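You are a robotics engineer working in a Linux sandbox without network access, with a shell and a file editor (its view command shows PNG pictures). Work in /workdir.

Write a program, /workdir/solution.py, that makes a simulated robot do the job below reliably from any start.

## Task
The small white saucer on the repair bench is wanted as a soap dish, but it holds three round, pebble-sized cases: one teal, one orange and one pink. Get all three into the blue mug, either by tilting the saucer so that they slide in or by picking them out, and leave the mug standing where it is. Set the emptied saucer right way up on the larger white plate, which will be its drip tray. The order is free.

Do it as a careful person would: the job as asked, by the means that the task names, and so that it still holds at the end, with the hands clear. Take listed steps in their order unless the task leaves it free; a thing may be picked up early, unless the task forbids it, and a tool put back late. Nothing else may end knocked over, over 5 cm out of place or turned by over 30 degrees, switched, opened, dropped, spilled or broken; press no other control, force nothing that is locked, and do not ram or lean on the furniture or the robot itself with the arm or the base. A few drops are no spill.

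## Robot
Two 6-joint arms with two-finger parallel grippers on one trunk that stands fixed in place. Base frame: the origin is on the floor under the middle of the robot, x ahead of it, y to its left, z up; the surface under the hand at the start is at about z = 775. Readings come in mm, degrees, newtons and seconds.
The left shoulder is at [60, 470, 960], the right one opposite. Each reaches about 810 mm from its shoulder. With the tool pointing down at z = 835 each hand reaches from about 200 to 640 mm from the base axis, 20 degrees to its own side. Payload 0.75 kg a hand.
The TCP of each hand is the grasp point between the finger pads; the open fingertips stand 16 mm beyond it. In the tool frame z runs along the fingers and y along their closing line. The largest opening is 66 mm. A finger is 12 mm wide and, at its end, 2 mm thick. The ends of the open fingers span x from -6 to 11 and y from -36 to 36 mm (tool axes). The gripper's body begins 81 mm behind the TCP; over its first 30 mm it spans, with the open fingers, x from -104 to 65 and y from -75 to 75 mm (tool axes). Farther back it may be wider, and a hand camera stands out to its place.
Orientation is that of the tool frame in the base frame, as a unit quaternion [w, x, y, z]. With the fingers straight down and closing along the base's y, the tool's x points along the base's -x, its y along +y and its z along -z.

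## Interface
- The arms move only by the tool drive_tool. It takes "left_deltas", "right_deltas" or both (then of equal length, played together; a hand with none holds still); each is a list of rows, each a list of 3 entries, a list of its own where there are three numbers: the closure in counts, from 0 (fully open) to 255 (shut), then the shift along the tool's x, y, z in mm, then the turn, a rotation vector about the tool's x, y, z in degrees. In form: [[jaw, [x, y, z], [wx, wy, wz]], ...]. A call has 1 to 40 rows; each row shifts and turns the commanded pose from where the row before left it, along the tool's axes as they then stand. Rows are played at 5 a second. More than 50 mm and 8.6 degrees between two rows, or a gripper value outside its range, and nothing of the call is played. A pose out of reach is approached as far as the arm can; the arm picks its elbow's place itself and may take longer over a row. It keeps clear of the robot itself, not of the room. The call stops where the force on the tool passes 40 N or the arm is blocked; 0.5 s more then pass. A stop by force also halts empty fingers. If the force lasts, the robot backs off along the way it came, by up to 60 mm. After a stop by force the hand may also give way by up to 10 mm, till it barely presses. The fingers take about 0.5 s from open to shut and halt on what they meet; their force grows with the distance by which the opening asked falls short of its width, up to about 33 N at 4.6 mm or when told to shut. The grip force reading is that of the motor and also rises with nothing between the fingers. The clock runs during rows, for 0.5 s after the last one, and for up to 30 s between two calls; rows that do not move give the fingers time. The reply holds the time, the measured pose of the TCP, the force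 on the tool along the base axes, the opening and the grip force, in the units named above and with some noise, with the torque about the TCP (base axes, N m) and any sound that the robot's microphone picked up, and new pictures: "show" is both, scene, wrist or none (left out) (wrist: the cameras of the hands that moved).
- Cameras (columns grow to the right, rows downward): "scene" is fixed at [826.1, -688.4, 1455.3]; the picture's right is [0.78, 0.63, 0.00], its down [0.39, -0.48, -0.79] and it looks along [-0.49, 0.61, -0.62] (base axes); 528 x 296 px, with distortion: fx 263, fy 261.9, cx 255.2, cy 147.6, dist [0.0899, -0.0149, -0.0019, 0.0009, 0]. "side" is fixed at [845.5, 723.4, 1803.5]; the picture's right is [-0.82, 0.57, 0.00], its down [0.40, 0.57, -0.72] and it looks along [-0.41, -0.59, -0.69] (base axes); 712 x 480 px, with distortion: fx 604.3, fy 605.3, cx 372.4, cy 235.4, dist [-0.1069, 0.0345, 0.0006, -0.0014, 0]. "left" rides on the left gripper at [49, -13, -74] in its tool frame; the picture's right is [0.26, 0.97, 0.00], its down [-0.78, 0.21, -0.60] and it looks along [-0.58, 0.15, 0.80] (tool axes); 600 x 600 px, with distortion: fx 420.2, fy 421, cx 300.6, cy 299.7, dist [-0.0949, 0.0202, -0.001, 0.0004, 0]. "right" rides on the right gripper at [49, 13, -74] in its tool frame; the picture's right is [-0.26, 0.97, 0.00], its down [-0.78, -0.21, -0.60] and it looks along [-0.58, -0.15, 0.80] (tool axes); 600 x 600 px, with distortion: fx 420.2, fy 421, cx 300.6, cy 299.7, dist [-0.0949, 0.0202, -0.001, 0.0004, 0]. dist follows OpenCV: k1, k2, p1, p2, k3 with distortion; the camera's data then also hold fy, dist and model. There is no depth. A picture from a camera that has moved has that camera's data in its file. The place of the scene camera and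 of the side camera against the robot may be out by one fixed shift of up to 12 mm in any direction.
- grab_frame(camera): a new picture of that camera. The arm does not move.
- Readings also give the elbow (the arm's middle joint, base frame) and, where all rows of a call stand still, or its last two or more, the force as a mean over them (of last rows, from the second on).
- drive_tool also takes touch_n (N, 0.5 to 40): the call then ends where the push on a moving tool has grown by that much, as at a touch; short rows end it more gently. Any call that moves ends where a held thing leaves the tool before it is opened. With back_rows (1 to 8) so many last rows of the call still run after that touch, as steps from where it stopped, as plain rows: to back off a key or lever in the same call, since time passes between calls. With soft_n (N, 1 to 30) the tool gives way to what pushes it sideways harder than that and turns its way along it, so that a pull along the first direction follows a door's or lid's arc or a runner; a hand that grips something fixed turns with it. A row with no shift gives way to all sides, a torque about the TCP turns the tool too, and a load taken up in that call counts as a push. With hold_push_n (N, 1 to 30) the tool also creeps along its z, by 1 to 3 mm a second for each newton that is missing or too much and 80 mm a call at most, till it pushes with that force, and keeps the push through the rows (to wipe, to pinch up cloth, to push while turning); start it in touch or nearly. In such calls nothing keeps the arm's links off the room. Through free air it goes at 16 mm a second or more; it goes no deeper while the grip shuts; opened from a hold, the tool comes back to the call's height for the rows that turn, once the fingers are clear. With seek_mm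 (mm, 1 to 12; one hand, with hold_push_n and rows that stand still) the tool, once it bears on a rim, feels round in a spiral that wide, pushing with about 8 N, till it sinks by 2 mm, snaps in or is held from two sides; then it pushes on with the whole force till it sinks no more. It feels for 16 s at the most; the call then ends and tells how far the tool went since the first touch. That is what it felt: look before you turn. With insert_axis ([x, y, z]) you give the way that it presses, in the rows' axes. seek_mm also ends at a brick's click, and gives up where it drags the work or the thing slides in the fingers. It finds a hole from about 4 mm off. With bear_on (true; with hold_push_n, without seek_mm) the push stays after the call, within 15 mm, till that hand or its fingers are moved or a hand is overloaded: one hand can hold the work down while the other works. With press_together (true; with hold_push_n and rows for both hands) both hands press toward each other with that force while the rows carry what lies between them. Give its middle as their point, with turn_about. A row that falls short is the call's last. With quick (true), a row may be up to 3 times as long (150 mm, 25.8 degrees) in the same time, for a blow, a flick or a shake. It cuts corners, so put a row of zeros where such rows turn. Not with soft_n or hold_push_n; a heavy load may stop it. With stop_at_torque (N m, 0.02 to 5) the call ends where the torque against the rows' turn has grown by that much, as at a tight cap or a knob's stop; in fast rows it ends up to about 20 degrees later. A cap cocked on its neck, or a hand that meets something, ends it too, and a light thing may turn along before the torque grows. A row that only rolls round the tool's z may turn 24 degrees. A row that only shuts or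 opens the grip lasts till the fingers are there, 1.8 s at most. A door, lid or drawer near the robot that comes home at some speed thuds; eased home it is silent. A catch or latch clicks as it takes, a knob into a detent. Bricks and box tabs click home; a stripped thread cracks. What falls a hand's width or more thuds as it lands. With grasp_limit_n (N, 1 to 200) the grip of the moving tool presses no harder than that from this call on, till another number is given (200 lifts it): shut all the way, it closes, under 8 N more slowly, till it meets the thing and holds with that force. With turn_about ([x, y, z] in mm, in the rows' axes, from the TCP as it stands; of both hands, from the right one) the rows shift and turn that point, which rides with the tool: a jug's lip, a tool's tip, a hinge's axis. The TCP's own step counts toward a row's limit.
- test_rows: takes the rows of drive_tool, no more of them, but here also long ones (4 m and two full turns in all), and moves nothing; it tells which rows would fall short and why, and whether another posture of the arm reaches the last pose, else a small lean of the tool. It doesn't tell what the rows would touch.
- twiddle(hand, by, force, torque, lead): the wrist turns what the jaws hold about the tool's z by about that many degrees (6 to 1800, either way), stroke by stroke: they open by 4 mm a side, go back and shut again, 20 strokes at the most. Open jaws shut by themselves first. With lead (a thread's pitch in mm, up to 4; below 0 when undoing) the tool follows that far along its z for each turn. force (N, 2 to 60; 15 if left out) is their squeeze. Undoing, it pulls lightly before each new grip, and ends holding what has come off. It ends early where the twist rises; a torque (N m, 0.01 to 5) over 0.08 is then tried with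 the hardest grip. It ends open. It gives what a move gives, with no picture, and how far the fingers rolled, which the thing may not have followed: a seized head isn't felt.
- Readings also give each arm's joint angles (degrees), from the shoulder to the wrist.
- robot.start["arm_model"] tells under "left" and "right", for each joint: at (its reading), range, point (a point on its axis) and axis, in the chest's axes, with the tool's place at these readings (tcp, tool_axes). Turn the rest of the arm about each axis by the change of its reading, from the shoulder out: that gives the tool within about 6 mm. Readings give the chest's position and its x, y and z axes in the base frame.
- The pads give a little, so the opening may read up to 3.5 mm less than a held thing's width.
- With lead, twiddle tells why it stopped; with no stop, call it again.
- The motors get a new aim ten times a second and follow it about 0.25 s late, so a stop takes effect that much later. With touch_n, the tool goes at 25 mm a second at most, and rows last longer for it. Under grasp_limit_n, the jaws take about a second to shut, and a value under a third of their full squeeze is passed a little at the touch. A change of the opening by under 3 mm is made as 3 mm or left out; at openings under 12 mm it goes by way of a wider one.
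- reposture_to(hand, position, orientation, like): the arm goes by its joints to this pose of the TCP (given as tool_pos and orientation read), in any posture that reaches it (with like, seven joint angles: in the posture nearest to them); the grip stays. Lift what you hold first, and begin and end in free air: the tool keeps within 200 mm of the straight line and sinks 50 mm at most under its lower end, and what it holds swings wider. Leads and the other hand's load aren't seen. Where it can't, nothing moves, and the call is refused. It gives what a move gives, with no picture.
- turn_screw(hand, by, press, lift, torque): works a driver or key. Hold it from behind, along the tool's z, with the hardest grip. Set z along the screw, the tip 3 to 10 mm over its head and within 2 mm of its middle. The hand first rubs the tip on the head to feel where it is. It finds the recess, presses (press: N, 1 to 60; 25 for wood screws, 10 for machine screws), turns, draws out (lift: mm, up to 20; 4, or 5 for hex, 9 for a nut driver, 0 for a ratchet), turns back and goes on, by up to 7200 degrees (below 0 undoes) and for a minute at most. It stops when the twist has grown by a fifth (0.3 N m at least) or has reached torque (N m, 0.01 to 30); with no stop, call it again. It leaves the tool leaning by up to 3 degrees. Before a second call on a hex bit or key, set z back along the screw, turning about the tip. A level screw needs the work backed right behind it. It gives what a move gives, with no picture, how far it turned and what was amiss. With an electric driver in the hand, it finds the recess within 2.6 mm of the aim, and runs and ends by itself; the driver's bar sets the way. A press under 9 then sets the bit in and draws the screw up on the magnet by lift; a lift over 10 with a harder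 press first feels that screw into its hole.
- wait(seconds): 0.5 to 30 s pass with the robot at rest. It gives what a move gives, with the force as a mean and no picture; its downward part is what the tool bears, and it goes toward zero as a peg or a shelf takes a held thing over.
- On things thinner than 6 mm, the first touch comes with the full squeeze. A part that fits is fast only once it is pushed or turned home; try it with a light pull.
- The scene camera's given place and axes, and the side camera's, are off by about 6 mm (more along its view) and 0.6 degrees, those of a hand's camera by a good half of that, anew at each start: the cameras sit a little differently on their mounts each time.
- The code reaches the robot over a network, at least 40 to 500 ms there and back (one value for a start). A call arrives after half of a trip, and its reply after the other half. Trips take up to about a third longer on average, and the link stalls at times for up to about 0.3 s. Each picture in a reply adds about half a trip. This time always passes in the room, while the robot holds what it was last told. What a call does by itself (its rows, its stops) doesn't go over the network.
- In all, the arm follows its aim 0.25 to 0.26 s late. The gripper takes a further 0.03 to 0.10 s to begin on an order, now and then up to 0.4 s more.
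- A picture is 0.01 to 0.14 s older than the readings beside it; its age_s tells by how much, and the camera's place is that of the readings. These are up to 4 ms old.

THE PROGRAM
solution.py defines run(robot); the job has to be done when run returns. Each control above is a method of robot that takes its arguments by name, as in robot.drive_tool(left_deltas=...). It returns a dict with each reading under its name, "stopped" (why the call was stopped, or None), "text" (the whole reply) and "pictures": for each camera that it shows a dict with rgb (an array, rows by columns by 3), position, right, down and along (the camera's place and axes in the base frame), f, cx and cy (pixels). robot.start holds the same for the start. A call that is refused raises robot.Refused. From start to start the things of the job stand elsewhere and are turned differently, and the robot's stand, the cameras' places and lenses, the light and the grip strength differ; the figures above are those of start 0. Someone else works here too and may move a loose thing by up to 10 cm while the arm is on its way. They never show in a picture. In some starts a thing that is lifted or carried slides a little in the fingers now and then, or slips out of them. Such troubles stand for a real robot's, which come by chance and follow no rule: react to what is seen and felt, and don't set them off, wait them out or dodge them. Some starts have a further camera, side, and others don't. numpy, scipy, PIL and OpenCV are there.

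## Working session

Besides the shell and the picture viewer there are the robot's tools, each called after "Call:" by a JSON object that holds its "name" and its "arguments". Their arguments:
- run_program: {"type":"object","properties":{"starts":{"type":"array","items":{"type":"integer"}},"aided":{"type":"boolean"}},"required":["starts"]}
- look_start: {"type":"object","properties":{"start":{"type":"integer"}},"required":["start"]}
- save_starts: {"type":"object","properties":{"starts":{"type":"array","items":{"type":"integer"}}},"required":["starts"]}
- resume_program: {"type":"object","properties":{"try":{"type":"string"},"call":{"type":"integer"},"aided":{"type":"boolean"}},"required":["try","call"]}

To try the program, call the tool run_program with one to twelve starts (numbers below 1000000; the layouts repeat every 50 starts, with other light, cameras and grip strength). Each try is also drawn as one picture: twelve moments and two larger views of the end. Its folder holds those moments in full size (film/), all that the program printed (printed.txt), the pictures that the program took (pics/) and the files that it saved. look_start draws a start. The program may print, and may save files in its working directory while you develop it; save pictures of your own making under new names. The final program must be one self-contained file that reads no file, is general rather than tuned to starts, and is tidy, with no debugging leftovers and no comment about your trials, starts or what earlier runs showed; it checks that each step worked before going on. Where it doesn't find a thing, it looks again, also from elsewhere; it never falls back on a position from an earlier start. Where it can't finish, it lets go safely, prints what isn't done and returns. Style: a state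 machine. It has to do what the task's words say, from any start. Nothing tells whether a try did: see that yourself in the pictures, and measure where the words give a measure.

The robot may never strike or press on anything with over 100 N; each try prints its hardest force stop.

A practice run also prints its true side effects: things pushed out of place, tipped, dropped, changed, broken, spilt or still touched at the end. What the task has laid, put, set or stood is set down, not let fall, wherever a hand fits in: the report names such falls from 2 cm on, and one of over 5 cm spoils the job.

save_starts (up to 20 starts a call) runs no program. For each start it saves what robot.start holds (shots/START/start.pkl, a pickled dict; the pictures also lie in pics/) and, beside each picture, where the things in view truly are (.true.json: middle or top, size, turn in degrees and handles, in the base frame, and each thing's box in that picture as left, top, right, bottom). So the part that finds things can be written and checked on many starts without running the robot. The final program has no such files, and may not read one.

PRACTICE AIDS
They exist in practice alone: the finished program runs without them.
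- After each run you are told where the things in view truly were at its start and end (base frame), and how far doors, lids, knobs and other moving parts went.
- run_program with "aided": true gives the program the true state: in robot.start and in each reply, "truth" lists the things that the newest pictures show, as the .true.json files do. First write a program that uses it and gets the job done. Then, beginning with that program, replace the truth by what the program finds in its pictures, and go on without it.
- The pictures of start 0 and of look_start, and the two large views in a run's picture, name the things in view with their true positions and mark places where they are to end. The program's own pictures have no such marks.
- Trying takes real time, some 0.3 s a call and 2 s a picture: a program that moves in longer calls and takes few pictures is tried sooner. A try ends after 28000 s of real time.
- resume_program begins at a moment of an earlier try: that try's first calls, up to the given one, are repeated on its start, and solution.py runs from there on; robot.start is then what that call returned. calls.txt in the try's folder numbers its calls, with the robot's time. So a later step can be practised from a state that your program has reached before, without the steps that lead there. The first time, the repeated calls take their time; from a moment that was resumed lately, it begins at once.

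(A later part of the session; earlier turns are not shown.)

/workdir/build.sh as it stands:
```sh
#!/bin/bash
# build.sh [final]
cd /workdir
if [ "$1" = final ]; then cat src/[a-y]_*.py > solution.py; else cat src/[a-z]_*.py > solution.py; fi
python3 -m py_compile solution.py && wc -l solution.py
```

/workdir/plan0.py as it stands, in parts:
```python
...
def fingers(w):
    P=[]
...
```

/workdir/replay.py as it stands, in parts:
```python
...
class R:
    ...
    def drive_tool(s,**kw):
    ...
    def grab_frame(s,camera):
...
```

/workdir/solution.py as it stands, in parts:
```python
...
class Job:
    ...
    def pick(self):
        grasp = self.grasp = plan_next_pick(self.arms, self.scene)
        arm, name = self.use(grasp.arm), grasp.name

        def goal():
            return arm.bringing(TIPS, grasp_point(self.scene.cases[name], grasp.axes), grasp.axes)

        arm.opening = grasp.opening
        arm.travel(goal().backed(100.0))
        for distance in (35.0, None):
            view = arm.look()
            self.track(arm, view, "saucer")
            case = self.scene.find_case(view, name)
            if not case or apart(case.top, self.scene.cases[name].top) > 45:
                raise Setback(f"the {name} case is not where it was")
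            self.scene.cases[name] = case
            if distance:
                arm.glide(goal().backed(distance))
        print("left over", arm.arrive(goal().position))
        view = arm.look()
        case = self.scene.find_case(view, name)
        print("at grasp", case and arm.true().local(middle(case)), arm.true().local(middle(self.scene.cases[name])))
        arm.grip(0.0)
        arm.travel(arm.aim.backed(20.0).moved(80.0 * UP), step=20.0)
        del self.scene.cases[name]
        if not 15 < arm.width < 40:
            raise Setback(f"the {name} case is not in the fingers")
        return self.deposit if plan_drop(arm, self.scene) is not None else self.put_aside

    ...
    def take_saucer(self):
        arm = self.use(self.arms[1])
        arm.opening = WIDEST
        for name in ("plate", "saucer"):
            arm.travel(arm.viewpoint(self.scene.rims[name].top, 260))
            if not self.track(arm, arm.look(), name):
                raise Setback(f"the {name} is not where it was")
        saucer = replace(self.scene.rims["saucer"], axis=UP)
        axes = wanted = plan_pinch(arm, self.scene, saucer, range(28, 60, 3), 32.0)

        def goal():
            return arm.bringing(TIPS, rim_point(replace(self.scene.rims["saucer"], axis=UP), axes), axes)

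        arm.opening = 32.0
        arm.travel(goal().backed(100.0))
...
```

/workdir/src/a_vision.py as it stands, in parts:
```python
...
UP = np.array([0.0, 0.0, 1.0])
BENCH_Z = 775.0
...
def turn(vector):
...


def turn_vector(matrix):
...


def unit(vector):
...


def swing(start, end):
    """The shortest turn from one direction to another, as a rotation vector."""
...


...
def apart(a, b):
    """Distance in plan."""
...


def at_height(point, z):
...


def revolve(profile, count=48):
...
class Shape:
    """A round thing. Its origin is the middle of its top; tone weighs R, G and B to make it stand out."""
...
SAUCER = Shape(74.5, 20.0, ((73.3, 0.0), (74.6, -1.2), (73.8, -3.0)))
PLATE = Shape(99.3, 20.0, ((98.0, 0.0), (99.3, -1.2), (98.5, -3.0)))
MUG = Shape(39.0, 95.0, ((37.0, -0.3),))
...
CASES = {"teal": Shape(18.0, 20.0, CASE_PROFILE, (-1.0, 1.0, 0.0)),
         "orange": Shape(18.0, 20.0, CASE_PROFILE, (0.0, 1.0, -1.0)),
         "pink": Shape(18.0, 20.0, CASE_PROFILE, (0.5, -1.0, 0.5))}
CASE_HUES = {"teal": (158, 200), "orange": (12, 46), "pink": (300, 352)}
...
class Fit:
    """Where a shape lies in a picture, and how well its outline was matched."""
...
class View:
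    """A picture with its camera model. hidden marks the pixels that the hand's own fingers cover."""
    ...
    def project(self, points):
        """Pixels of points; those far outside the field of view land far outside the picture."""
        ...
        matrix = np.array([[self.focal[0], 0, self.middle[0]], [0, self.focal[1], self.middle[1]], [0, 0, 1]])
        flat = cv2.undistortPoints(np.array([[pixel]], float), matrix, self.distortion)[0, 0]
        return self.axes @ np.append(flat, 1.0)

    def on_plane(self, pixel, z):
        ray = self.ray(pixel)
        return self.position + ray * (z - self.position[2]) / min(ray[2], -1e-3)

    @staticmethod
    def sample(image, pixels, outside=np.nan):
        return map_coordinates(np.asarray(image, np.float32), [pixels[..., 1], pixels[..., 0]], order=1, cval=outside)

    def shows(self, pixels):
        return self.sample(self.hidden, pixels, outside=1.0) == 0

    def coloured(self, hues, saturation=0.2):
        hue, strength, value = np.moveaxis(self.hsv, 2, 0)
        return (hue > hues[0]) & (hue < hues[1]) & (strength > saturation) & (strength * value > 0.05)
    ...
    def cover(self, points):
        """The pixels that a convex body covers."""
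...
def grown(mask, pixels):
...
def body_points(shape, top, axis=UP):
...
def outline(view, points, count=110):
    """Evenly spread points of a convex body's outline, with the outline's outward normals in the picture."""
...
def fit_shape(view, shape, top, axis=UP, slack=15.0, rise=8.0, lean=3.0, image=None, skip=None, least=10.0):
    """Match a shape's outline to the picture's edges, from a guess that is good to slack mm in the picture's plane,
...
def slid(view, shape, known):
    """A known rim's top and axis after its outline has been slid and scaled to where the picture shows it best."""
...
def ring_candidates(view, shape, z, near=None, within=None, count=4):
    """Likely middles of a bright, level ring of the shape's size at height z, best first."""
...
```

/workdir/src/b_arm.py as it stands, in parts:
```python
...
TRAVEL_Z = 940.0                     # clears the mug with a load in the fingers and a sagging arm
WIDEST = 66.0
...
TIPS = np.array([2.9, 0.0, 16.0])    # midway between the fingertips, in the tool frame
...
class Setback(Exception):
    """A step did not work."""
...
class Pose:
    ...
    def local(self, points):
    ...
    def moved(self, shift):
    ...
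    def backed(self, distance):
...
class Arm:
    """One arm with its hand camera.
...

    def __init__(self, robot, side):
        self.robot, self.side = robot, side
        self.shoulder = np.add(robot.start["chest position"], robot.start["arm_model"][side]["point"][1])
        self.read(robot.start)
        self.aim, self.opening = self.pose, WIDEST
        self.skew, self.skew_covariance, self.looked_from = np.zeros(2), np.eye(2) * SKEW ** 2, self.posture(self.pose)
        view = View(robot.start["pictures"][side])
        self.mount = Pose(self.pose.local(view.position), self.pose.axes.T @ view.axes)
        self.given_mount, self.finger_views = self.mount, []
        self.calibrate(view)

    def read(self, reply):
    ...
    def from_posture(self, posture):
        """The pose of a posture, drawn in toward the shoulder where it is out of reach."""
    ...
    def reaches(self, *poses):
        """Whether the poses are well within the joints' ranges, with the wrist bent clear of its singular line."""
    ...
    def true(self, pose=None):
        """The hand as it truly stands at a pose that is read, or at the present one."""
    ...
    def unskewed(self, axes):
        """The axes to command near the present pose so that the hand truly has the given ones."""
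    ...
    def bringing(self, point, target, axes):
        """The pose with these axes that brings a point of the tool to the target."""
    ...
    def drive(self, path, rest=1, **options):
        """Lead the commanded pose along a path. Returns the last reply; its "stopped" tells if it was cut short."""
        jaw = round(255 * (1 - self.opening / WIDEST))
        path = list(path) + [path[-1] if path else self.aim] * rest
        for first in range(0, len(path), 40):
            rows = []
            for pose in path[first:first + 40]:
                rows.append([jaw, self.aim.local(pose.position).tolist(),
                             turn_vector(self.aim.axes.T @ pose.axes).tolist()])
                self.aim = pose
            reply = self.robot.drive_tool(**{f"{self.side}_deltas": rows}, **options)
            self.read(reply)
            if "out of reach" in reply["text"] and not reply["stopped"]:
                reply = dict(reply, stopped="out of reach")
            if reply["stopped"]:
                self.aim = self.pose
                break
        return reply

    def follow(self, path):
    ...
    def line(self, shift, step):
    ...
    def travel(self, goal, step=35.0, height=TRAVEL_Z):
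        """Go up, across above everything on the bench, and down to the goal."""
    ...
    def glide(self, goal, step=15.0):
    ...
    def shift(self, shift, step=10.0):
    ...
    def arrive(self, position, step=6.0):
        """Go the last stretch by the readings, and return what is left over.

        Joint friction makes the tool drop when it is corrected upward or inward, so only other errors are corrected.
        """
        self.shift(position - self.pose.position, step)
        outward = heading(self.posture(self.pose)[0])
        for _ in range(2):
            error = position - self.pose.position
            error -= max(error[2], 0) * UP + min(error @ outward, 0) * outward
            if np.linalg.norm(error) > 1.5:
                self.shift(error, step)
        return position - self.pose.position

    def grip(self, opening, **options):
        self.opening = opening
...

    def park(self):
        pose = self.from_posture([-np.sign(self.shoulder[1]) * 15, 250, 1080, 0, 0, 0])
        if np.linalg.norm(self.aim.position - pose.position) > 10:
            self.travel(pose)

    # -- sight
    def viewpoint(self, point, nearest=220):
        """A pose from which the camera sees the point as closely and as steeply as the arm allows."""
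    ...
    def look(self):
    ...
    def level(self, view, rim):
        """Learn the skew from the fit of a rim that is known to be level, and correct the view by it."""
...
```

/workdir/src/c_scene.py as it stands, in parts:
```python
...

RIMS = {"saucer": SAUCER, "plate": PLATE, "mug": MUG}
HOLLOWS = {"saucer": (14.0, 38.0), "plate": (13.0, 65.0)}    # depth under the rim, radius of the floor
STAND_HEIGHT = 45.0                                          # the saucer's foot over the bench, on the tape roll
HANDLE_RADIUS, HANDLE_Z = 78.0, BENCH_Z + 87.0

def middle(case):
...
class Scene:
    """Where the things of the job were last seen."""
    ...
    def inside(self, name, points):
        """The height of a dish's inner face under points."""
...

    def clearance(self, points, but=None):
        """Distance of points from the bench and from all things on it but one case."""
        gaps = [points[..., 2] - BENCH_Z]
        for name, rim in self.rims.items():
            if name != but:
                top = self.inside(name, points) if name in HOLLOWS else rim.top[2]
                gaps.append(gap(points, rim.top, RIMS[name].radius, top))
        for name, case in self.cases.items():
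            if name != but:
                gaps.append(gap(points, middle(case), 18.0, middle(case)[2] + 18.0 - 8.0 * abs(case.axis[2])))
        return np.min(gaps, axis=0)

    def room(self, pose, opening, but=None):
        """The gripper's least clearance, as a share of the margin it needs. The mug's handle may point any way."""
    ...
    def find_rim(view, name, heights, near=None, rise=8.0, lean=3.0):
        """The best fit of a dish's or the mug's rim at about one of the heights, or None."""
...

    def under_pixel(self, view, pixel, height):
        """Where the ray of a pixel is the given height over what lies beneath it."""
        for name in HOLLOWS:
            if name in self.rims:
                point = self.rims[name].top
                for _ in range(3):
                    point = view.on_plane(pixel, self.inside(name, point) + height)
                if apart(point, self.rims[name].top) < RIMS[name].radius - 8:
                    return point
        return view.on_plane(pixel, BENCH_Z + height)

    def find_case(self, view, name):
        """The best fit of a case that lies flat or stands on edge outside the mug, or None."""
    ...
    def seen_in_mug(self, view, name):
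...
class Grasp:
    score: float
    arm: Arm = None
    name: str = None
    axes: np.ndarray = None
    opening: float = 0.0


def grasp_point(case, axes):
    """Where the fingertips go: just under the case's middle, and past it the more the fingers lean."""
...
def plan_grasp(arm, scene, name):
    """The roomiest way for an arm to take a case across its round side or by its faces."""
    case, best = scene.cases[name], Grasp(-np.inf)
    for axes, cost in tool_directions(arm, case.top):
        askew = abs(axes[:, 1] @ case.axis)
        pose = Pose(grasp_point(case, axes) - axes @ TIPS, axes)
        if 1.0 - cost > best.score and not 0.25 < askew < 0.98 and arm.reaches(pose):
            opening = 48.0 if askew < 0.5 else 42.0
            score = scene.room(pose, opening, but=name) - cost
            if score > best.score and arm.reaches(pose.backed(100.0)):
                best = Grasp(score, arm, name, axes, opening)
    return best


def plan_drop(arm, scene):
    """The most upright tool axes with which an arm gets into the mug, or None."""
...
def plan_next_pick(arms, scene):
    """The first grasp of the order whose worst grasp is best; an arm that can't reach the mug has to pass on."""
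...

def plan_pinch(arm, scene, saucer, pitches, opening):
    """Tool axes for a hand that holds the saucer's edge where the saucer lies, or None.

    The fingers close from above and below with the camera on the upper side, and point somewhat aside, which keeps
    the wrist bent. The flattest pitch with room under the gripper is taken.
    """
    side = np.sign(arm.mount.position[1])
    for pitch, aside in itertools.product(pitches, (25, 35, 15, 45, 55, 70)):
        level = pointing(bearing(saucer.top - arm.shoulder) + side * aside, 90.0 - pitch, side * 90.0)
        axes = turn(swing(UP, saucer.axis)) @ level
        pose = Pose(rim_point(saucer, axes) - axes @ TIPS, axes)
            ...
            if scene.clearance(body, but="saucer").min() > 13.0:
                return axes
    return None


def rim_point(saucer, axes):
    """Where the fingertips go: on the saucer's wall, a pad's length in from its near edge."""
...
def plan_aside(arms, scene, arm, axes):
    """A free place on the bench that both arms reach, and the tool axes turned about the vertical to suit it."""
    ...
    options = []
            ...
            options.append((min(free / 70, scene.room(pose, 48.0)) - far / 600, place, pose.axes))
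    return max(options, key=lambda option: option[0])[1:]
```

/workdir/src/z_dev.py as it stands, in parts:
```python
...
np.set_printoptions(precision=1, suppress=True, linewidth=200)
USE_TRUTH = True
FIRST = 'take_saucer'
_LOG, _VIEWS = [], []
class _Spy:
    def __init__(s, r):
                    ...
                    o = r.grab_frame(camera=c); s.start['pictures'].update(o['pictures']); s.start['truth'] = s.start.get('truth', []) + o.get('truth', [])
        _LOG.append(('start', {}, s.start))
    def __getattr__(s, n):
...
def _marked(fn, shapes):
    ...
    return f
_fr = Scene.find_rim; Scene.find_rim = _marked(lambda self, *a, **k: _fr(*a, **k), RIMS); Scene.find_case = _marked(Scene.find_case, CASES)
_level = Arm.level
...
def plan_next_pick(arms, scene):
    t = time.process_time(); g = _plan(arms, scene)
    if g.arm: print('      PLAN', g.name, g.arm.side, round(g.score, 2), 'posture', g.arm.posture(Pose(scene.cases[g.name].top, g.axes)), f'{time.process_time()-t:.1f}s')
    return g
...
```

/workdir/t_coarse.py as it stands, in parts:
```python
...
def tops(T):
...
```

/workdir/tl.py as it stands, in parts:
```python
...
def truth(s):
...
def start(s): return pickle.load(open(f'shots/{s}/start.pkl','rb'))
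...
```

View /workdir/v/a.png

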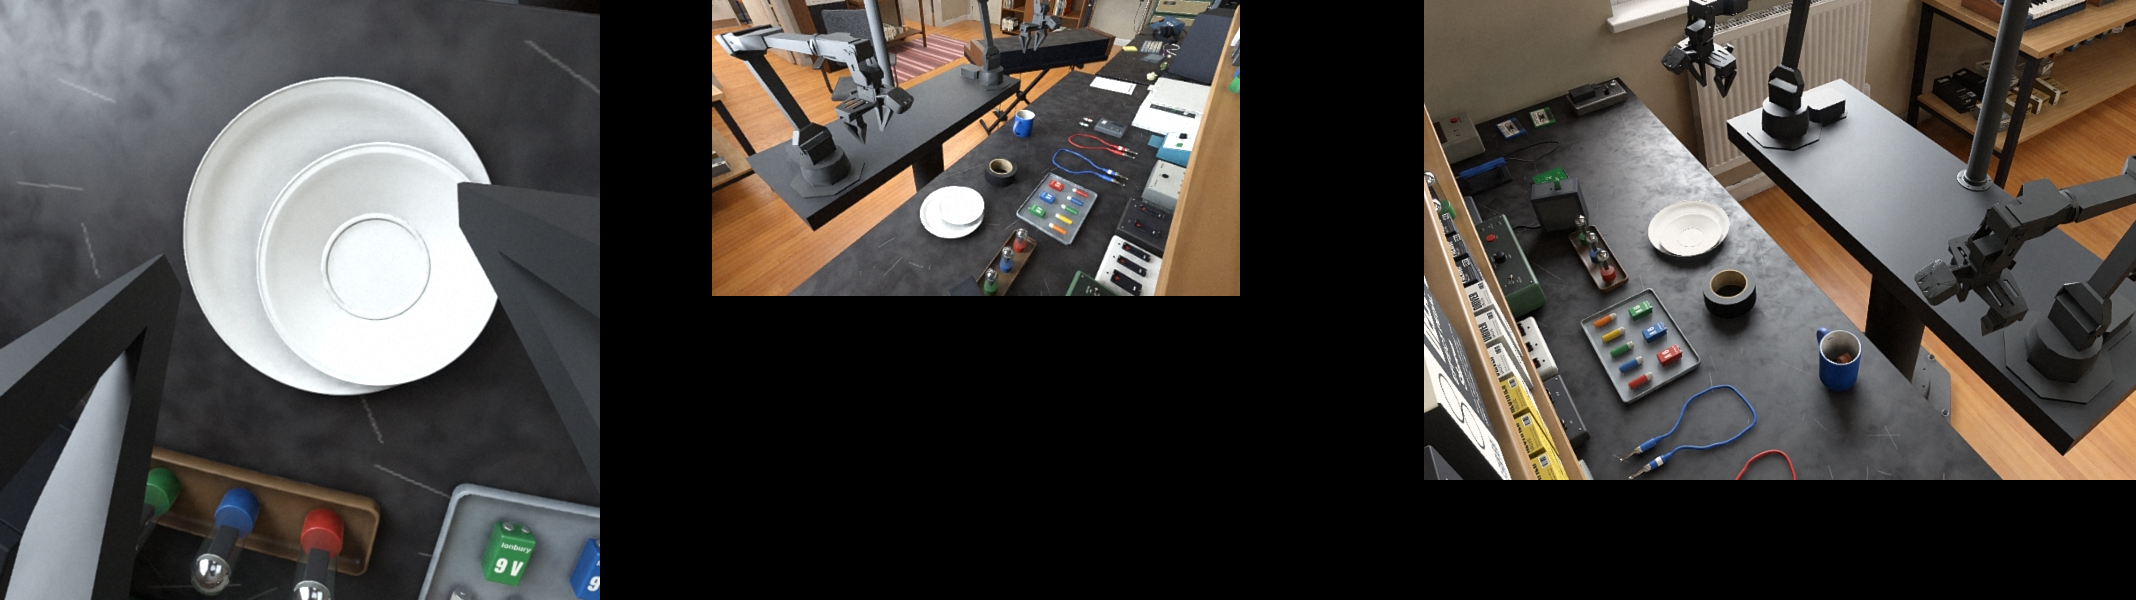

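```bash
cd /workdir && cp -r src src_bak1 && python3 - <<'E'
import re
p='src/b_arm.py'; s=open(p).read()
s=s.replace('''    def __init__(self, robot, side):
        self.robot, self.side = robot, side
''','''    def __init__(self, robot, side, crew):
        self.robot, self.side, self.crew = robot, side, crew
''')
s=s.replace('''            rows = []
            for pose in path[first:first + 40]:
                rows.append([jaw, self.aim.local(pose.position).tolist(),
                             turn_vector(self.aim.axes.T @ pose.axes).tolist()])
                self.aim = pose
            reply = self.robot.drive_tool(**{f"{self.side}_deltas": rows}, **options)
            self.read(reply)
            if "out of reach" in reply["text"] and not reply["stopped"]:
                reply = dict(reply, stopped="out of reach")
            if reply["stopped"]:
                self.aim = self.pose
                break
        return reply
''','''            poses = [self.aim, *path[first:first + 40]]
            rows = [[jaw, a.local(b.position).tolist(), turn_vector(a.axes.T @ b.axes).tolist()]
                    for a, b in zip(poses, poses[1:])]
            reply = self.robot.drive_tool(**{f"{self.side}_deltas": rows}, **options)
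            self.read(reply)
            self.aim = poses[-1]
            if reply["stopped"] or "out of reach" in reply["text"]:
                for arm in self.crew:
                    arm.read(reply)
                    arm.aim = arm.pose
                return dict(reply, stopped=reply["stopped"] or "out of reach")
        return reply
''')
s=s.replace('''    def park(self):
        pose = self.from_posture([-np.sign(self.shoulder[1]) * 15, 250, 1080, 0, 0, 0])
        if np.linalg.norm(self.aim.position - pose.position) > 10:
            self.travel(pose)
''','''    def lower_to_touch(self, most):
        self.drive(self.line(-most * UP, 3.0), touch_n=5.0)

    def park(self):
        pose = self.from_posture([-np.sign(self.shoulder[1]) * 15, 250, 1080, 0, 0, 0])
        if np.linalg.norm(self.aim.position - pose.position) > 25:
            self.travel(pose)
''')
s=s.replace('''        """Go the last stretch by the readings, and return what is left over.
''','''        """Go the last stretch by the readings.
''')
s=s.replace('''                self.shift(error, step)
        return position - self.pose.position
''','''                self.shift(error, step)
        if np.linalg.norm(position - self.pose.position) > 12.0:
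            raise Setback(f"the {self.side} hand was held up")
''')
open(p,'w').write(s)

p='src/a_vision.py'; s=open(p).read()
s=s.replace('''PLATE = Shape(''','''WELL = Shape(31.0, 0.0, ((31.0, 0.0),))     # the ring in the saucer's middle, 13 mm under its rim
PLATE = Shape(''',1)
open(p,'w').write(s)

p='src/c_scene.py'; s=open(p).read()
s=s.replace('''RIMS = {"saucer": SAUCER, "plate": PLATE, "mug": MUG}
''','''RIMS = {"plate": PLATE, "saucer": SAUCER, "mug": MUG}
RIM_HEIGHTS = {"plate": (20.0,), "saucer": (65.0, 23.0), "mug": (95.0,)}    # the saucer on its tape roll, or off it
''')
s=s.replace('''STAND_HEIGHT = 45.0                                          # the saucer's foot over the bench, on the tape roll
''','')
a=s.index('    @staticmethod\n    def find_rim'); b=s.index('    def under_pixel')
s=s[:a]+'''    def find_rim(self, view, name, near=None, rise=8.0, least=0.62):
        """The best fit of a dish's or the mug's rim, anywhere or about where it was, or None."""
        shape, heights = RIMS[name], BENCH_Z + np.array(RIM_HEIGHTS[name])

        def guesses():
            if near:
                yield near.top, near.axis
                yield slid(view, shape, near)
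            for z in heights:
                yield from ((top, UP) for top in ring_candidates(view, shape, z, near and near.top, 150.0))

        def is_another(fit):
            """A rim looks just like a larger one farther away."""
            return any(np.linalg.norm(view.position + (fit.top - view.position) * RIMS[other].radius / shape.radius
                                      - rim.top) < 40 for other, rim in self.rims.items() if other != name)

        fits = []
        for top, axis in guesses():
            fit = fit_shape(view, shape, top, axis, 10.0, rise)
            if fit.matched > least and fit.seen > 0.25 and np.abs(fit.top[2] - heights).min() < 35 and not is_another(fit):
                fits.append(fit)
                if near and fit.matched > 0.88:
                    break
        return max(fits, key=lambda fit: fit.matched * fit.seen ** 0.3, default=None)

    def find_saucer_on_plate(self, view):
        """White on white, the saucer is best told by the ring in its middle."""
        plate = self.rims["plate"].top
        fits = [fit_shape(view, WELL, plate + [dx, dy, -7.0], UP, 12.0, 2.0, least=4.0)
                for dx, dy in itertools.product(range(-60, 61, 15), repeat=2) if np.hypot(dx, dy) < 65]
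        well = max(fits, key=lambda fit: fit.matched * fit.seen)
        return replace(well, top=well.top + 13.0 * well.axis) if well.matched * well.seen > 0.6 else None

'''+s[b:]
s=s.replace('''    axes: np.ndarray = None
    opening: float = 0.0
''','''    axes: np.ndarray = None
    opening: float = 0.0
    room: float = -np.inf
''')
s=s.replace('''            score = scene.room(pose, opening, but=name) - cost
            if score > best.score and arm.reaches(pose.backed(100.0)):
                best = Grasp(score, arm, name, axes, opening)
''','''            room = scene.room(pose, opening, but=name)
            if room - cost > best.score and arm.reaches(pose.backed(100.0)):
                best = Grasp(room - cost, arm, name, axes, opening, room)
''')
s=s.replace('''def plan_pinch(arm, scene, saucer, pitches, opening):
    """Tool axes for a hand that holds the saucer's edge where the saucer lies, or None.
''','''def plan_pinch(arm, scene, saucer, opening):
    """Tool axes for a hand that holds the saucer's edge where the saucer lies.
''')
s=s.replace("itertools.product(pitches, (25,","itertools.product(range(28, 60, 2), (25,")
s=s.replace('''                return axes
    return None


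def rim_point''','''                return axes
    raise Setback("there is no room for a hand at the saucer's edge")


def rim_point''')
s=s.replace('''    return max(options, key=lambda option: option[0])[1:]''','''    if not options:
        raise Setback("there is no place to pass the case on")
    return max(options, key=lambda option: option[0])[1:]''')
open(p,'w').write(s)
E
cat > src/d_job.py <<'E'


# ---------------------------------------------------------------- the job

SEARCH_PLACES = [np.array([x, y, BENCH_Z]) for x in (400.0, 570.0) for y in (-330.0, -110.0, 110.0, 330.0)]
MOST_SETBACKS = 12


@dataclass
class Load:
    """What a hand holds and the pose where it took it; of the saucer also its rim in the tool frame."""
    arm: Arm
    name: str
    taken_at: Pose
    rim: Fit = None

    def placed(self, pose=None):
        hand = self.arm.true(pose)
        return Fit(hand.place(self.rim.top), hand.axes @ self.rim.axis)


class Job:
    """The state machine. Each state does one step, checks it, and returns the next state or raises a Setback."""

    def __init__(self, robot):
        self.robot, self.scene, self.arms = robot, Scene(), []
        self.arms += [Arm(robot, side, self.arms) for side in ("left", "right")]
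        self.fixed_cameras = [camera for camera in ("side", "scene") if camera in robot.start["pictures"]]
        self.grasp = self.load = None
        self.refuted = {name: [] for name in RIMS}
        self.plate_offsets = {}
        self.saucer_lifted = self.saucer_set = False

    def run(self):
        state, setbacks = self.survey, 0
        while state:
            try:
                state = state()
            except (Setback, self.robot.Refused) as setback:
                print(f"Setback: {setback}")
                setbacks += 1
                if setbacks > MOST_SETBACKS + 2:
                    state = self.report
                else:
                    state = self.recover if setbacks <= MOST_SETBACKS else self.give_up

    # -- looking

    def by_distance(self, point):
        return sorted(self.arms, key=lambda arm: apart(arm.shoulder, point))

    def use(self, arm):
        for other in self.arms:
            if other is not arm:
                other.park()
        return arm

    def fixed_view(self, camera):
        return View(self.robot.grab_frame(camera=camera)["pictures"][camera])

    def look_down(self, point, distance=220, arm=None):
        arm = self.use(self.load.arm if self.load else arm or self.by_distance(point)[0])
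        if not self.load:
            arm.opening = WIDEST
        arm.travel(arm.viewpoint(point, distance))
        return arm, arm.look()

    def track(self, arm, view, name):
        """Find a rim about where it was in a hand's picture. Returns whether it is there."""
        rim = self.scene.find_rim(view, name, self.scene.rims[name])
        if rim:
            self.scene.rims[name] = arm.level(view, rim)
        return rim is not None

    def confirm(self, arm, view, name):
        """Find a rim that has to be in a hand's picture. Returns how far it is from where it was."""
        known = self.scene.rims[name].top
        if not self.track(arm, view, name):
            self.refuted[name].append(known)
            raise Setback(f"the {name} is not where it was")
        return apart(known, self.scene.rims[name].top)

    def track_all(self, arm, view):
        for name, rim in list(self.scene.rims.items()):
            if view.shows(view.project(body_points(RIMS[name], rim.top))).mean() > 0.5:
                self.track(arm, view, name)

    def overviews(self, missing):
        """Pictures from the fixed cameras, again with the arms out of their way, then from the hands all over."""
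        yield from ((None, self.fixed_view(camera)) for camera in self.fixed_cameras)
        self.use(self.load and self.load.arm)
        yield from ((None, self.fixed_view(camera)) for camera in self.fixed_cameras)
        last_seen = [self.scene.rims[name].top for name in missing if name in self.scene.rims]
        yield from self.sweep(last_seen + sorted(SEARCH_PLACES, key=lambda place: -place[1]))

    def sweep(self, places):
        for place in places:
            yield self.look_down(place, 340)

    def see_held_saucer(self):
        """Find how the saucer sits in the fingers. Returns whether it is seen there."""
        arm = self.load.arm
        view, hand, near = arm.look(), arm.true(), self.load.placed()
        for top, axis in ((near.top, near.axis), slid(view, SAUCER, near)):
            fit = fit_shape(view, SAUCER, top, axis, 10.0, 15.0, 10.0)
            tips = (hand.place(TIPS) - fit.top) @ turn(swing(UP, fit.axis))
            if fit.matched > 0.82 and fit.seen > 0.2 and np.hypot(np.hypot(*tips[:2]) - 60.0, tips[2] + 8.0) < 17.0:
                self.load.rim = Fit(hand.local(fit.top), fit.axis @ hand.axes)
                return True
        return False

    def holds(self):
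        if self.load.name == "saucer":
            return self.see_held_saucer() or self.load.arm.width > 0.8
        return 15.0 < self.load.arm.width < 42.0

    def witness_plate(self, witness):
        """The plate as the idle hand and the fixed cameras see it, for as long as they are asked."""
        for camera in (witness.side, *self.fixed_cameras):
            view = witness.look() if camera == witness.side else self.fixed_view(camera)
            offset = self.plate_offsets.get(camera, 0.0)
            if self.load:
                saucer = self.load.placed()
                view.hidden |= grown(view.cover(body_points(SAUCER, saucer.top - offset, saucer.axis)), 3)
            rim = self.scene.find_rim(view, "plate", Fit(self.scene.rims["plate"].top - offset, UP), 2.0)
            if rim:
                yield camera, (witness.level(view, rim) if camera == witness.side else rim).top

    def plate_moved(self, witness):
        """Follow the plate, which the carried saucer hides from the hand that carries it."""
        plate = self.scene.rims["plate"].top
        for camera, top in self.witness_plate(witness):
            if camera in self.plate_offsets:
                top = at_height(top + self.plate_offsets[camera], plate[2])
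                if apart(top, plate) > 12.0:
                    self.scene.rims["plate"] = Fit(top, UP)
                return apart(top, plate) > 12.0
        raise Setback("the plate is not seen")

    # -- states

    def survey(self):
        """Find the plate, the saucer and the mug roughly."""
        missing = [name for name in RIMS if not (name == "saucer" and self.saucer_set)]
        for arm, view in self.overviews(missing):
            for name in list(missing):
                rim = self.scene.find_rim(view, name, rise=8.0 if arm else 2.0, least=0.72)
                if rim and (arm or sum(apart(rim.top, place) < 30 for place in self.refuted[name]) < 2):
                    self.scene.rims[name] = Fit((arm.level(view, rim) if arm else rim).top, UP)
                    missing.remove(name)
            if not missing:
                return self.deposit if self.load else self.inspect
        raise Setback(f"not found: {', '.join(missing)}")

    def inspect(self):
        """Find the cases that are not yet in the mug: in the saucer, where they were, or wherever they fell."""
        scene = self.scene
        places = [middle(case) for case in scene.cases.values()] + [scene.rims["mug"].top]
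        scene.cases = {}

        def note(view):
            for name in set(CASES) - scene.in_mug - set(scene.cases):
                case = scene.find_case(view, name)
                if case:
                    scene.cases[name] = case
            return len(scene.cases) + len(scene.in_mug) == len(CASES)

        complete = False
        if not self.saucer_set:
            arm, view = self.look_down(scene.rims["saucer"].top, arm=self.by_distance(scene.rims["mug"].top)[0])
            self.confirm(arm, view, "saucer")
            complete = note(view)
        places += sorted(SEARCH_PLACES, key=lambda place: apart(place, places[-1]))
        while places and not complete:
            place = places.pop(0)
            arm, view = self.look_down(place, 220 if place[2] > BENCH_Z else 300)
            self.track_all(arm, view)
            scene.in_mug |= {name for name in set(CASES) - set(scene.cases) if scene.seen_in_mug(view, name)}
            complete = note(view)
        self.grasp = plan_next_pick(self.arms, scene) if scene.cases else None
        if self.grasp and self.grasp.room > -0.5:
            return self.pick
        if not self.saucer_set and not any(scene.in_saucer(case) for case in scene.cases.values()):
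            return self.take_saucer
        return self.withdraw

    def pick(self):
        """Take the planned case, looking at it again on the way in."""
        grasp, scene = self.grasp, self.scene
        arm, name = self.use(grasp.arm), grasp.name

        def goal():
            return arm.bringing(TIPS, grasp_point(scene.cases[name], grasp.axes), grasp.axes)

        arm.opening = grasp.opening
        arm.travel(goal().backed(100.0))
        for leeway, distance in ((45.0, 35.0), (15.0, 0.0)):
            view = arm.look()
            self.track_all(arm, view)
            case = scene.find_case(view, name)
            if not case or apart(middle(case), middle(scene.cases[name])) > leeway:
                raise Setback(f"the {name} case is not where it was")
            scene.cases[name] = case
            if distance:
                arm.glide(goal().backed(distance))
        arm.arrive(goal().position)
        arm.grip(0.0)
        self.load = Load(arm, name, arm.pose)
        arm.travel(arm.aim.backed(20.0).moved(80.0 * UP), step=20.0)
        if not self.holds():
            raise Setback(f"the {name} case is not in the fingers")
        del scene.cases[name]
        return self.deposit

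    def put_aside(self):
        """Set the case down where the arm that reaches the mug can take it."""
        arm, name = self.load.arm, self.load.name
        place, axes = plan_aside(self.arms, self.scene, arm, self.load.taken_at.axes)
        arm.travel(arm.bringing(TIPS, place + 32.0 * UP, axes), step=25.0)
        arm.lower_to_touch(36.0)
        self.let_go(48.0)
        arm.shift(60.0 * UP, 20.0)
        self.scene.cases[name] = Fit(place + 20.0 * UP, UP)
        return self.inspect

    def deposit(self):
        """Lower the case into the mug's mouth and let it go there."""
        arm, name, scene = self.load.arm, self.load.name, self.scene
        axes = plan_drop(arm, scene)
        if axes is None:
            return self.put_aside

        def goal():
            return arm.bringing(TIPS, scene.rims["mug"].top, axes).backed(-15.0)

        def mug_moved():
            view = arm.look()
            view.hidden |= grown(view.coloured(CASE_HUES[name]), 4)
            return self.confirm(arm, view, "mug")

        arm.travel(goal().backed(100.0), step=25.0)
        if mug_moved() > 45.0:
            return self.deposit
        arm.glide(goal().backed(45.0))
        if mug_moved() > 15.0:
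            raise Setback("the mug has moved")
        arm.arrive(goal().position)
        if mug_moved() > 12.0:
            raise Setback("the mug has moved")
        self.let_go(arm.width + 7.0)
        arm.shift(-90.0 * axes[:, 2], 25.0)
        arm.opening = WIDEST
        view = arm.look()
        if self.track(arm, view, "mug") and scene.seen_in_mug(view, name):
            scene.in_mug.add(name)
        return self.inspect

    def take_saucer(self):
        """Measure the plate in the posture of setting down, then pinch the saucer's edge and lift it."""
        scene = self.scene
        arm, witness = self.by_distance(scene.rims["plate"].top)
        self.use(arm).opening = 32.0

        def pinch(saucer, axes):
            return arm.bringing(TIPS, rim_point(saucer, axes), axes)

        arm.travel(pinch(scene.seat(), plan_pinch(arm, scene, scene.seat(), 14.0)).backed(100.0))
        witness.opening = WIDEST
        witness.travel(witness.viewpoint(scene.rims["plate"].top, 400))
        if self.confirm(arm, arm.look(), "plate") > 50.0:
            return self.take_saucer
        self.plate_offsets = {}
        self.plate_offsets = {camera: scene.rims["plate"].top - top for camera, top in self.witness_plate(witness)}

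        def saucer():
            return replace(scene.rims["saucer"], axis=UP)

        axes = wanted = plan_pinch(arm, scene, saucer(), arm.opening)
        arm.travel(pinch(saucer(), axes).backed(100.0))
        for leeway, distance in ((55.0, 42.0), (15.0, 0.0)):
            if self.confirm(arm, arm.look(), "saucer") > leeway:
                raise Setback("the saucer has moved")
            if distance:
                axes = arm.unskewed(wanted)
                arm.glide(pinch(saucer(), axes).backed(distance))
        arm.arrive(pinch(saucer(), axes).position)
        arm.grip(0.0)
        hand, rim = arm.true(), scene.rims["saucer"]
        self.load, self.saucer_lifted = Load(arm, "saucer", arm.pose, Fit(hand.local(rim.top), rim.axis @ hand.axes)), True
        arm.shift(70.0 * UP, 12.0)
        if not self.holds():
            raise Setback("the saucer is not in the fingers")
        return self.set_saucer

    def set_saucer(self):
        """Lower the saucer onto the plate till its far side bears, then ease the near side down and draw back."""
        load, scene = self.load, self.scene
        arm, witness = load.arm, next(other for other in self.arms if other is not load.arm)
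        axes = arm.unskewed(plan_pinch(arm, scene, scene.seat(), 14.0))

        def goal():
            underside = load.rim.top + revolve(SAUCER_UNDERSIDE) @ turn(swing(UP, load.rim.axis)).T
            pose = arm.bringing(load.rim.top - 10.0 * load.rim.axis, scene.rims["plate"].top, axes)
            points = arm.true(pose).place(underside)
            return pose.moved(-UP * np.min(points[:, 2] - scene.inside("plate", points)))

        arm.travel(goal().moved(50.0 * UP), step=15.0, height=arm.aim.position[2])
        if not self.holds():
            raise Setback("the saucer is not in the fingers")
        if self.plate_moved(witness):
            return self.set_saucer
        arm.glide(goal().moved(22.0 * UP), 10.0)
        self.see_held_saucer()
        arm.arrive(goal().position, 4.0)
        if self.plate_moved(witness):
            raise Setback("the plate has moved")
        self.let_go(14.0)
        lower_tip = min(arm.true().place(TIPS + [0.0, side * 7.0, 0.0])[2] for side in (-1, 1))
        arm.shift(min(scene.rims["plate"].top[2] - 2.0 - lower_tip, 0.0) * UP, 4.0)
        back = -unit(at_height(axes[:, 2], 0.0))
        arm.shift(30.0 * back + 12.0 * UP, 5.0)
        arm.shift(20.0 * back + 50.0 * UP, 15.0)
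        return self.check_saucer

    def check_saucer(self):
        """See from above that the saucer lies in the plate's middle."""
        scene = self.scene
        arm, view = self.look_down(scene.rims["plate"].top, 260)
        self.saucer_lifted = False
        self.confirm(arm, view, "plate")
        saucer = scene.find_saucer_on_plate(view)
        if not saucer:
            raise Setback("the saucer is not on the plate")
        if apart(saucer.top, scene.rims["plate"].top) > 30.0:
            scene.rims["saucer"] = saucer
            return self.take_saucer
        self.saucer_set = True
        del scene.rims["saucer"]
        return self.withdraw if len(scene.in_mug) == len(CASES) else self.inspect

    def let_go(self, opening):
        self.load.arm.grip(opening)
        self.load = None

    def recover(self):
        """Back away from whatever went wrong, see what the hands hold, and go on from there."""
        if self.load and not self.holds():
            self.let_go(32.0)
        for arm in self.arms:
            if arm.pose.position[2] < TRAVEL_Z - 40.0:
                back = 0.0 if self.load and self.load.name == "saucer" else 35.0
                arm.drive(arm.line(-back * arm.pose.axes[:, 2], 8.0))
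                arm.drive(arm.line(45.0 * UP, 12.0))
        if self.load and self.load.name == "saucer":
            return self.set_saucer
        return self.check_saucer if self.saucer_lifted else self.survey

    def give_up(self):
        """Put back what is held."""
        if self.load:
            arm, origin = self.load.arm, self.load.taken_at
            arm.travel(origin.moved(25.0 * UP), step=15.0)
            arm.lower_to_touch(35.0)
            self.let_go(arm.width + 14.0)
            arm.shift(-50.0 * origin.axes[:, 2])
        return self.withdraw

    def withdraw(self):
        self.use(None)
        return self.report

    def report(self):
        for name in CASES:
            if name not in self.scene.in_mug:
                print(f"Not done: the {name} case was not seen in the mug.")
        if not self.saucer_set:
            print("Not done: the saucer was not seen on the plate.")


def run(robot):
    Job(robot).run()
E
python3 - <<'E'
p='/workdir/src/c_scene.py'; s=open(p).read()
s=s.replace('''    def clearance(self, points''','''    def in_saucer(self, case):
        return apart(case.top, self.rims["saucer"].top) < SAUCER.radius and case.top[2] > self.rims["saucer"].top[2] - 15

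    def seat(self):
        """Where the saucer's rim is to be."""
        return Fit(self.rims["plate"].top + 9.0 * UP, UP)

    def clearance(self, points''')
s=s.replace('''HANDLE_RADIUS,''','''SAUCER_UNDERSIDE = ((36.0, -20.0), (74.0, -3.0))
HANDLE_RADIUS,''',1)
open(p,'w').write(s)
p='/workdir/src/z_dev.py'; s=open(p).read()
s=s.replace("USE_TRUTH = True\nFIRST = 'take_saucer'","USE_TRUTH = False\nFIRST = 'inspect'\nNO_SIDE = False")
s=s.replace("        _LOG.append(('start'","        if NO_SIDE: s.start['pictures'].pop('side', None)\n        _LOG.append(('start'")
s=s.replace("_fr = Scene.find_rim; Scene.find_rim = _marked(lambda self, *a, **k: _fr(*a, **k), RIMS); Scene.find_case = _marked(Scene.find_case, CASES)",
"""Scene.find_rim = _marked(Scene.find_rim, RIMS); Scene.find_case = _marked(Scene.find_case, CASES)
_fs = Scene.find_saucer_on_plate; _fs2 = _marked(lambda self, view, name: _fs(self, view), RIMS); Scene.find_saucer_on_plate = lambda self, view: _fs2(self, view, 'saucer')
def _state(name):
    fn = getattr(Job, name)
    def f(self):
        print('STATE', name, 'in mug', sorted(self.scene.in_mug)); return fn(self)
    setattr(Job, name, f)
for _n in 'survey inspect pick put_aside deposit take_saucer set_saucer check_saucer recover give_up withdraw report'.split(): _state(_n)
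_sh = Job.see_held_saucer
def _sh2(self):
    ok = _sh(self); r = self.load.placed(); print('      held', ok, self.load.rim.top, self.load.rim.axis * 57.3, 'at', r.top, 'tilt', swing(UP, r.axis)[:2])
    _VIEWS[-1].marks.append(_VIEWS[-1].project(outline(_VIEWS[-1], body_points(SAUCER, r.top, r.axis), 60)[0])); return ok
Job.see_held_saucer = _sh2
_ar = Arm.arrive
def _ar2(self, position, *a):
    try: _ar(self, position, *a)
    finally: print('      left over', position - self.pose.position)
Arm.arrive = _ar2""")
s=s.replace("print('      PLAN', g.name, g.arm.side, round(g.score, 2),","print('      PLAN', g.name, g.arm.side, round(g.score, 2), 'room', round(g.room, 2),")
open(p,'w').write(s)
E
./build.sh
cat > t_survey.py <<'E'
import sys,time
from tl import *
from t_coarse import tops
exec(''.join(open(f'src/{f}').read() for f in ('a_vision.py','b_arm.py','c_scene.py')))
np.set_printoptions(precision=0,suppress=True,linewidth=200)
for s in range(30):
    st=start(s); T=tops(truth(s))
    for c in sys.argv[1:]:
        v=View(st['pictures'][c]); line=f'{s:2d} {c:5s}'; sc=Scene()
        for n in RIMS:
            f=sc.find_rim(v,n,rise=2.0,least=0.5)
            if f: sc.rims[n]=f
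            line+=f' | {n[0]} '+(f'{f.matched:.2f} {f.seen:.2f} {f.top-T[n]}'+(' <<<<<BAD' if apart(f.top,T[n])>30 else '') if f else 'NONE')
        print(line)
E
python3 t_survey.py scene > /tmp/a.txt & python3 t_survey.py side > /tmp/b.txt; wait; cat /tmp/a.txt /tmp/b.txt
```

```text
1306 solution.py
 0 scene | p 1.00 1.00 [ 0. -2.  0.] | s 1.00 1.00 [-2. -3.  0.] | m 1.00 1.00 [-5. -7.  0.]
 1 scene | p 0.96 1.00 [-17.   6.   0.] | s 1.00 1.00 [-17.   4.  -0.] | m 1.00 1.00 [-15.   4.   0.]
 2 scene | p 1.00 1.00 [-9. 11.  1.] | s 1.00 1.00 [-7. 17.  0.] | m 1.00 1.00 [-9. 22.  0.]
 3 scene | p 0.89 1.00 [ 0. 14. -0.] | s 0.74 1.00 [ 3. 10. -0.] | m 1.00 1.00 [3. 7. 0.]
 4 scene | p 0.96 1.00 [-4. -9.  0.] | s 0.97 1.00 [-3. -4.  0.] | m 0.99 1.00 [-6. -1.  0.]
 5 scene | p 0.95 1.00 [  7. -16.   0.] | s 0.94 1.00 [  5. -14.   0.] | m 1.00 1.00 [  1. -14.   0.]
 6 scene | p 1.00 1.00 [0. 9. 0.] | s 1.00 1.00 [ 2. 13.  0.] | m 1.00 1.00 [ 3. 16.  0.]
 7 scene | p 1.00 1.00 [-12.   1.   0.] | s 1.00 1.00 [-14.  -1.   0.] | m 1.00 1.00 [-14.  -5.   0.]
 8 scene | p 1.00 1.00 [ 23. -32.   0.] <<<<<BAD | s 1.00 1.00 [ 23. -25.   0.] <<<<<BAD | m 1.00 1.00 [ 22. -16.   0.]
 9 scene | p 1.00 1.00 [-17.  11.   0.] | s 1.00 1.00 [-18.  14.   0.] | m 1.00 1.00 [-21.  16.   0.]
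10 scene | p 1.00 1.00 [  5. -11.   0.] | s 1.00 1.00 [  7. -11.   0.] | m 1.00 1.00 [  9. -13.   0.]
11 scene | p 0.75 1.00 [-7. -2.  0.] | s 1.00 1.00 [-6. -1. -0.] | m 1.00 1.00 [-3.  1.  0.]
12 scene | p 1.00 1.00 [-7.  2.  0.] | s 1.00 1.00 [-6.  2.  0.] | m 1.00 1.00 [-5.  3.  0.]
13 scene | p 0.99 1.00 [-1.  2.  0.] | s 1.00 1.00 [1. 1. 0.] | m 1.00 1.00 [3. 2. 0.]
14 scene | p 1.00 1.00 [-9.  1.  0.] | s 1.00 1.00 [-8.  3.  0.] | m 1.00 1.00 [-9.  6.  0.]
15 scene | p 1.00 1.00 [-6. 14.  0.] | s 1.00 1.00 [-7. 25.  0.] | m 1.00 1.00 [-10.  32.   0.] <<<<<BAD
16 scene | p 0.76 1.00 [  6. -14.   0.] | s 0.97 1.00 [  5. -13.   0.] | m NONE
17 scene | p 0.75 1.00 [-11.  -1.   0.] | s 1.00 1.00 [-11.  -1.  -0.] | m 1.00 1.00 [-8. -1.  0.]
18 scene | p 0.99 1.00 [ -4. -14.   0.] | s 1.00 1.00 [ -5. -10.   0.] | m 1.00 1.00 [-6. -6.  0.]
19 scene | p 1.00 1.00 [ -1. -19.   0.] | s 1.00 1.00 [  1. -13.   0.] | m 1.00 1.00 [ 0. -6.  0.]
20 scene | p 1.00 1.00 [-9. 18.  0.] | s 1.00 1.00 [-8. 20.  0.] | m 1.00 1.00 [-8. 20.  0.]
21 scene | p 1.00 1.00 [-4.  3.  0.] | s 1.00 1.00 [-2.  5.  0.] | m 1.00 1.00 [-3.  6.  0.]
22 scene | p 1.00 1.00 [ 2. -8.  0.] | s 1.00 1.00 [ 3. -5.  0.] | m 0.97 1.00 [ 1. -4.  0.]
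23 scene | p 0.72 1.00 [ -4. -11.   0.] | s 1.00 1.00 [-5. -7.  0.] | m 1.00 1.00 [-6. -1.  0.]
24 scene | p 1.00 1.00 [6. 6. 0.] | s 1.00 1.00 [4. 7. 0.] | m 1.00 1.00 [1. 6. 0.]
25 scene | p 0.71 1.00 [ -3. -11.   0.] | s 1.00 1.00 [-13. -61. -41.] <<<<<BAD | m 0.69 1.00 [ 282. -252.    0.] <<<<<BAD
26 scene | p 1.00 1.00 [-26. -19.   1.] <<<<<BAD | s 1.00 1.00 [-22. -14.   0.] | m 1.00 1.00 [-19.  -8.   0.]
27 scene | p 0.77 1.00 [ -4. -10.   0.] | s 1.00 1.00 [-3. -8.  0.] | m 1.00 1.00 [-1. -5.  1.]
28 scene | p 1.00 1.00 [11. -2.  0.] | s 1.00 1.00 [10.  5.  0.] | m 1.00 1.00 [5. 6. 0.]
29 scene | p 1.00 1.00 [-16.   6.   0.] | s 1.00 1.00 [-15.   7.   0.] | m 0.95 1.00 [-17.   6.   0.]
 0 side  | p 0.84 1.00 [-7. -6.  0.] | s 1.00 1.00 [-7. -6.  0.] | m 1.00 1.00 [-8. -5.  0.]
 1 side  | p 1.00 1.00 [-15.  -3.   0.] | s 1.00 1.00 [-15.  -3.   0.] | m 1.00 1.00 [-14.  -4.   0.]
 2 side  | p 1.00 1.00 [-5.  5.  0.] | s 1.00 1.00 [-4.  4. -0.] | m 1.00 1.00 [-2.  3.  0.]
 3 side  | p 1.00 1.00 [ 4. -5.  0.] | s 1.00 1.00 [ 4. -6.  0.] | m 0.98 1.00 [ 3. -8.  0.]
 4 side  | p 1.00 1.00 [-9. -4.  1.] | s 1.00 1.00 [-8. -1.  0.] | m 1.00 1.00 [-10.   0.   0.]
 5 side  | p 1.00 1.00 [ 2. 12.  0.] | s 1.00 1.00 [ 2. 13.  0.] | m 1.00 1.00 [ 1. 12.  0.]
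 6 side  | p 0.89 1.00 [ 0. -5.  1.] | s 1.00 1.00 [-1. -2.  0.] | m 1.00 1.00 [-2.  1.  1.]
 7 side  | p 0.85 1.00 [ -8. -11.   1.] | s 1.00 1.00 [-8. -7.  0.] | m 1.00 1.00 [-8. -3.  1.]
 8 side  | p 1.00 1.00 [ 1. -2.  0.] | s 1.00 1.00 [ 0. -3.  0.] | m 1.00 1.00 [ 0. -4.  0.]
 9 side  | p 1.00 1.00 [-2. -1.  0.] | s 1.00 1.00 [-1. -2.  0.] | m 1.00 1.00 [-3. -1.  1.]
10 side  | p 1.00 1.00 [-7. -7.  0.] | s 1.00 1.00 [-7. -6.  0.] | m 1.00 1.00 [-7. -3.  1.]
11 side  | p 1.00 1.00 [-8. 11.  0.] | s 1.00 1.00 [-9. 12.  0.] | m 0.93 1.00 [-12.  11.   0.]
12 side  | p 1.00 1.00 [-14.  -6.   0.] | s 1.00 1.00 [-16.  -3.   0.] | m 1.00 1.00 [-18.  -3.   0.]
13 side  | p 1.00 1.00 [-3. -5.  0.] | s 1.00 1.00 [-1. -6.  0.] | m 1.00 1.00 [ 0. -9.  0.]
14 side  | p 1.00 1.00 [-11.   3.   1.] | s 1.00 1.00 [-11.   7.   1.] | m 1.00 1.00 [-12.   9.   0.]
15 side  | p 0.74 1.00 [ -5. -12.   1.] | s 1.00 1.00 [-4. -7.  0.] | m 0.87 1.00 [-3. -4.  1.]
16 side  | p 1.00 1.00 [ 2. -2.  1.] | s 1.00 1.00 [0. 4. 0.] | m 0.97 1.00 [-4. 10.  0.]
17 side  | p 1.00 1.00 [-11.  -6.   0.] | s 1.00 1.00 [-11.  -6.   0.] | m 1.00 1.00 [-12. -11.   0.]
18 side  | p 1.00 1.00 [ 2. -3.  0.] | s 1.00 1.00 [ 3. -0.  0.] | m 1.00 1.00 [2. 1. 0.]
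19 side  | p 1.00 1.00 [-6.  7.  0.] | s 1.00 1.00 [-7.  7.  0.] | m 1.00 1.00 [-9.  6.  0.]
20 side  | p 1.00 1.00 [-5. 12.  0.] | s 1.00 1.00 [-8. 12.  0.] | m 1.00 1.00 [-10.  10.   0.]
21 side  | p 0.96 1.00 [-1. -6.  1.] | s 1.00 1.00 [-1. -3.  0.] | m 1.00 1.00 [-2. -0.  1.]
22 side  | p 1.00 1.00 [ 8. -5.  0.] | s 1.00 1.00 [ 7. -7.  0.] | m 1.00 1.00 [ 7. -6.  0.]
23 side  | p 1.00 1.00 [-13.   0.   0.] | s 1.00 1.00 [-15.   1.   0.] | m 1.00 1.00 [-18.   0.   0.]
24 side  | p 0.99 1.00 [-10.  -1.   0.] | s 1.00 1.00 [-10.   1.   0.] | m 1.00 1.00 [-10.   2.   0.]
25 side  | p 1.00 1.00 [-2. -2.  0.] | s 1.00 1.00 [-3. -2.  0.] | m 1.00 1.00 [-5. -6.  0.]
26 side  | p 1.00 1.00 [-3.  5.  0.] | s 1.00 1.00 [-4.  2.  0.] | m 1.00 1.00 [-2.  0.  0.]
27 side  | p 1.00 1.00 [1. 4. 1.] | s 1.00 1.00 [0. 9. 1.] | m 1.00 1.00 [-1. 11.  0.]
28 side  | p 1.00 1.00 [17.  7.  0.] | s 1.00 1.00 [16.  6.  0.] | m 1.00 1.00 [14.  6.  1.]
29 side  | p 1.00 1.00 [-5.  8.  0.] | s 1.00 1.00 [-6.  9.  0.] | m 1.00 1.00 [-7. 10.  0.]
```

```bash
cd /workdir && python3 - <<'E'
p='src/d_job.py'; s=open(p).read()
s=s.replace("rise=8.0 if arm else 2.0, least=0.72)","rise=8.0 if arm else 2.0, least=0.8 if name == \"mug\" else 0.68)")
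open(p,'w').write(s)
E
./build.sh
```

```text
1306 solution.py
```

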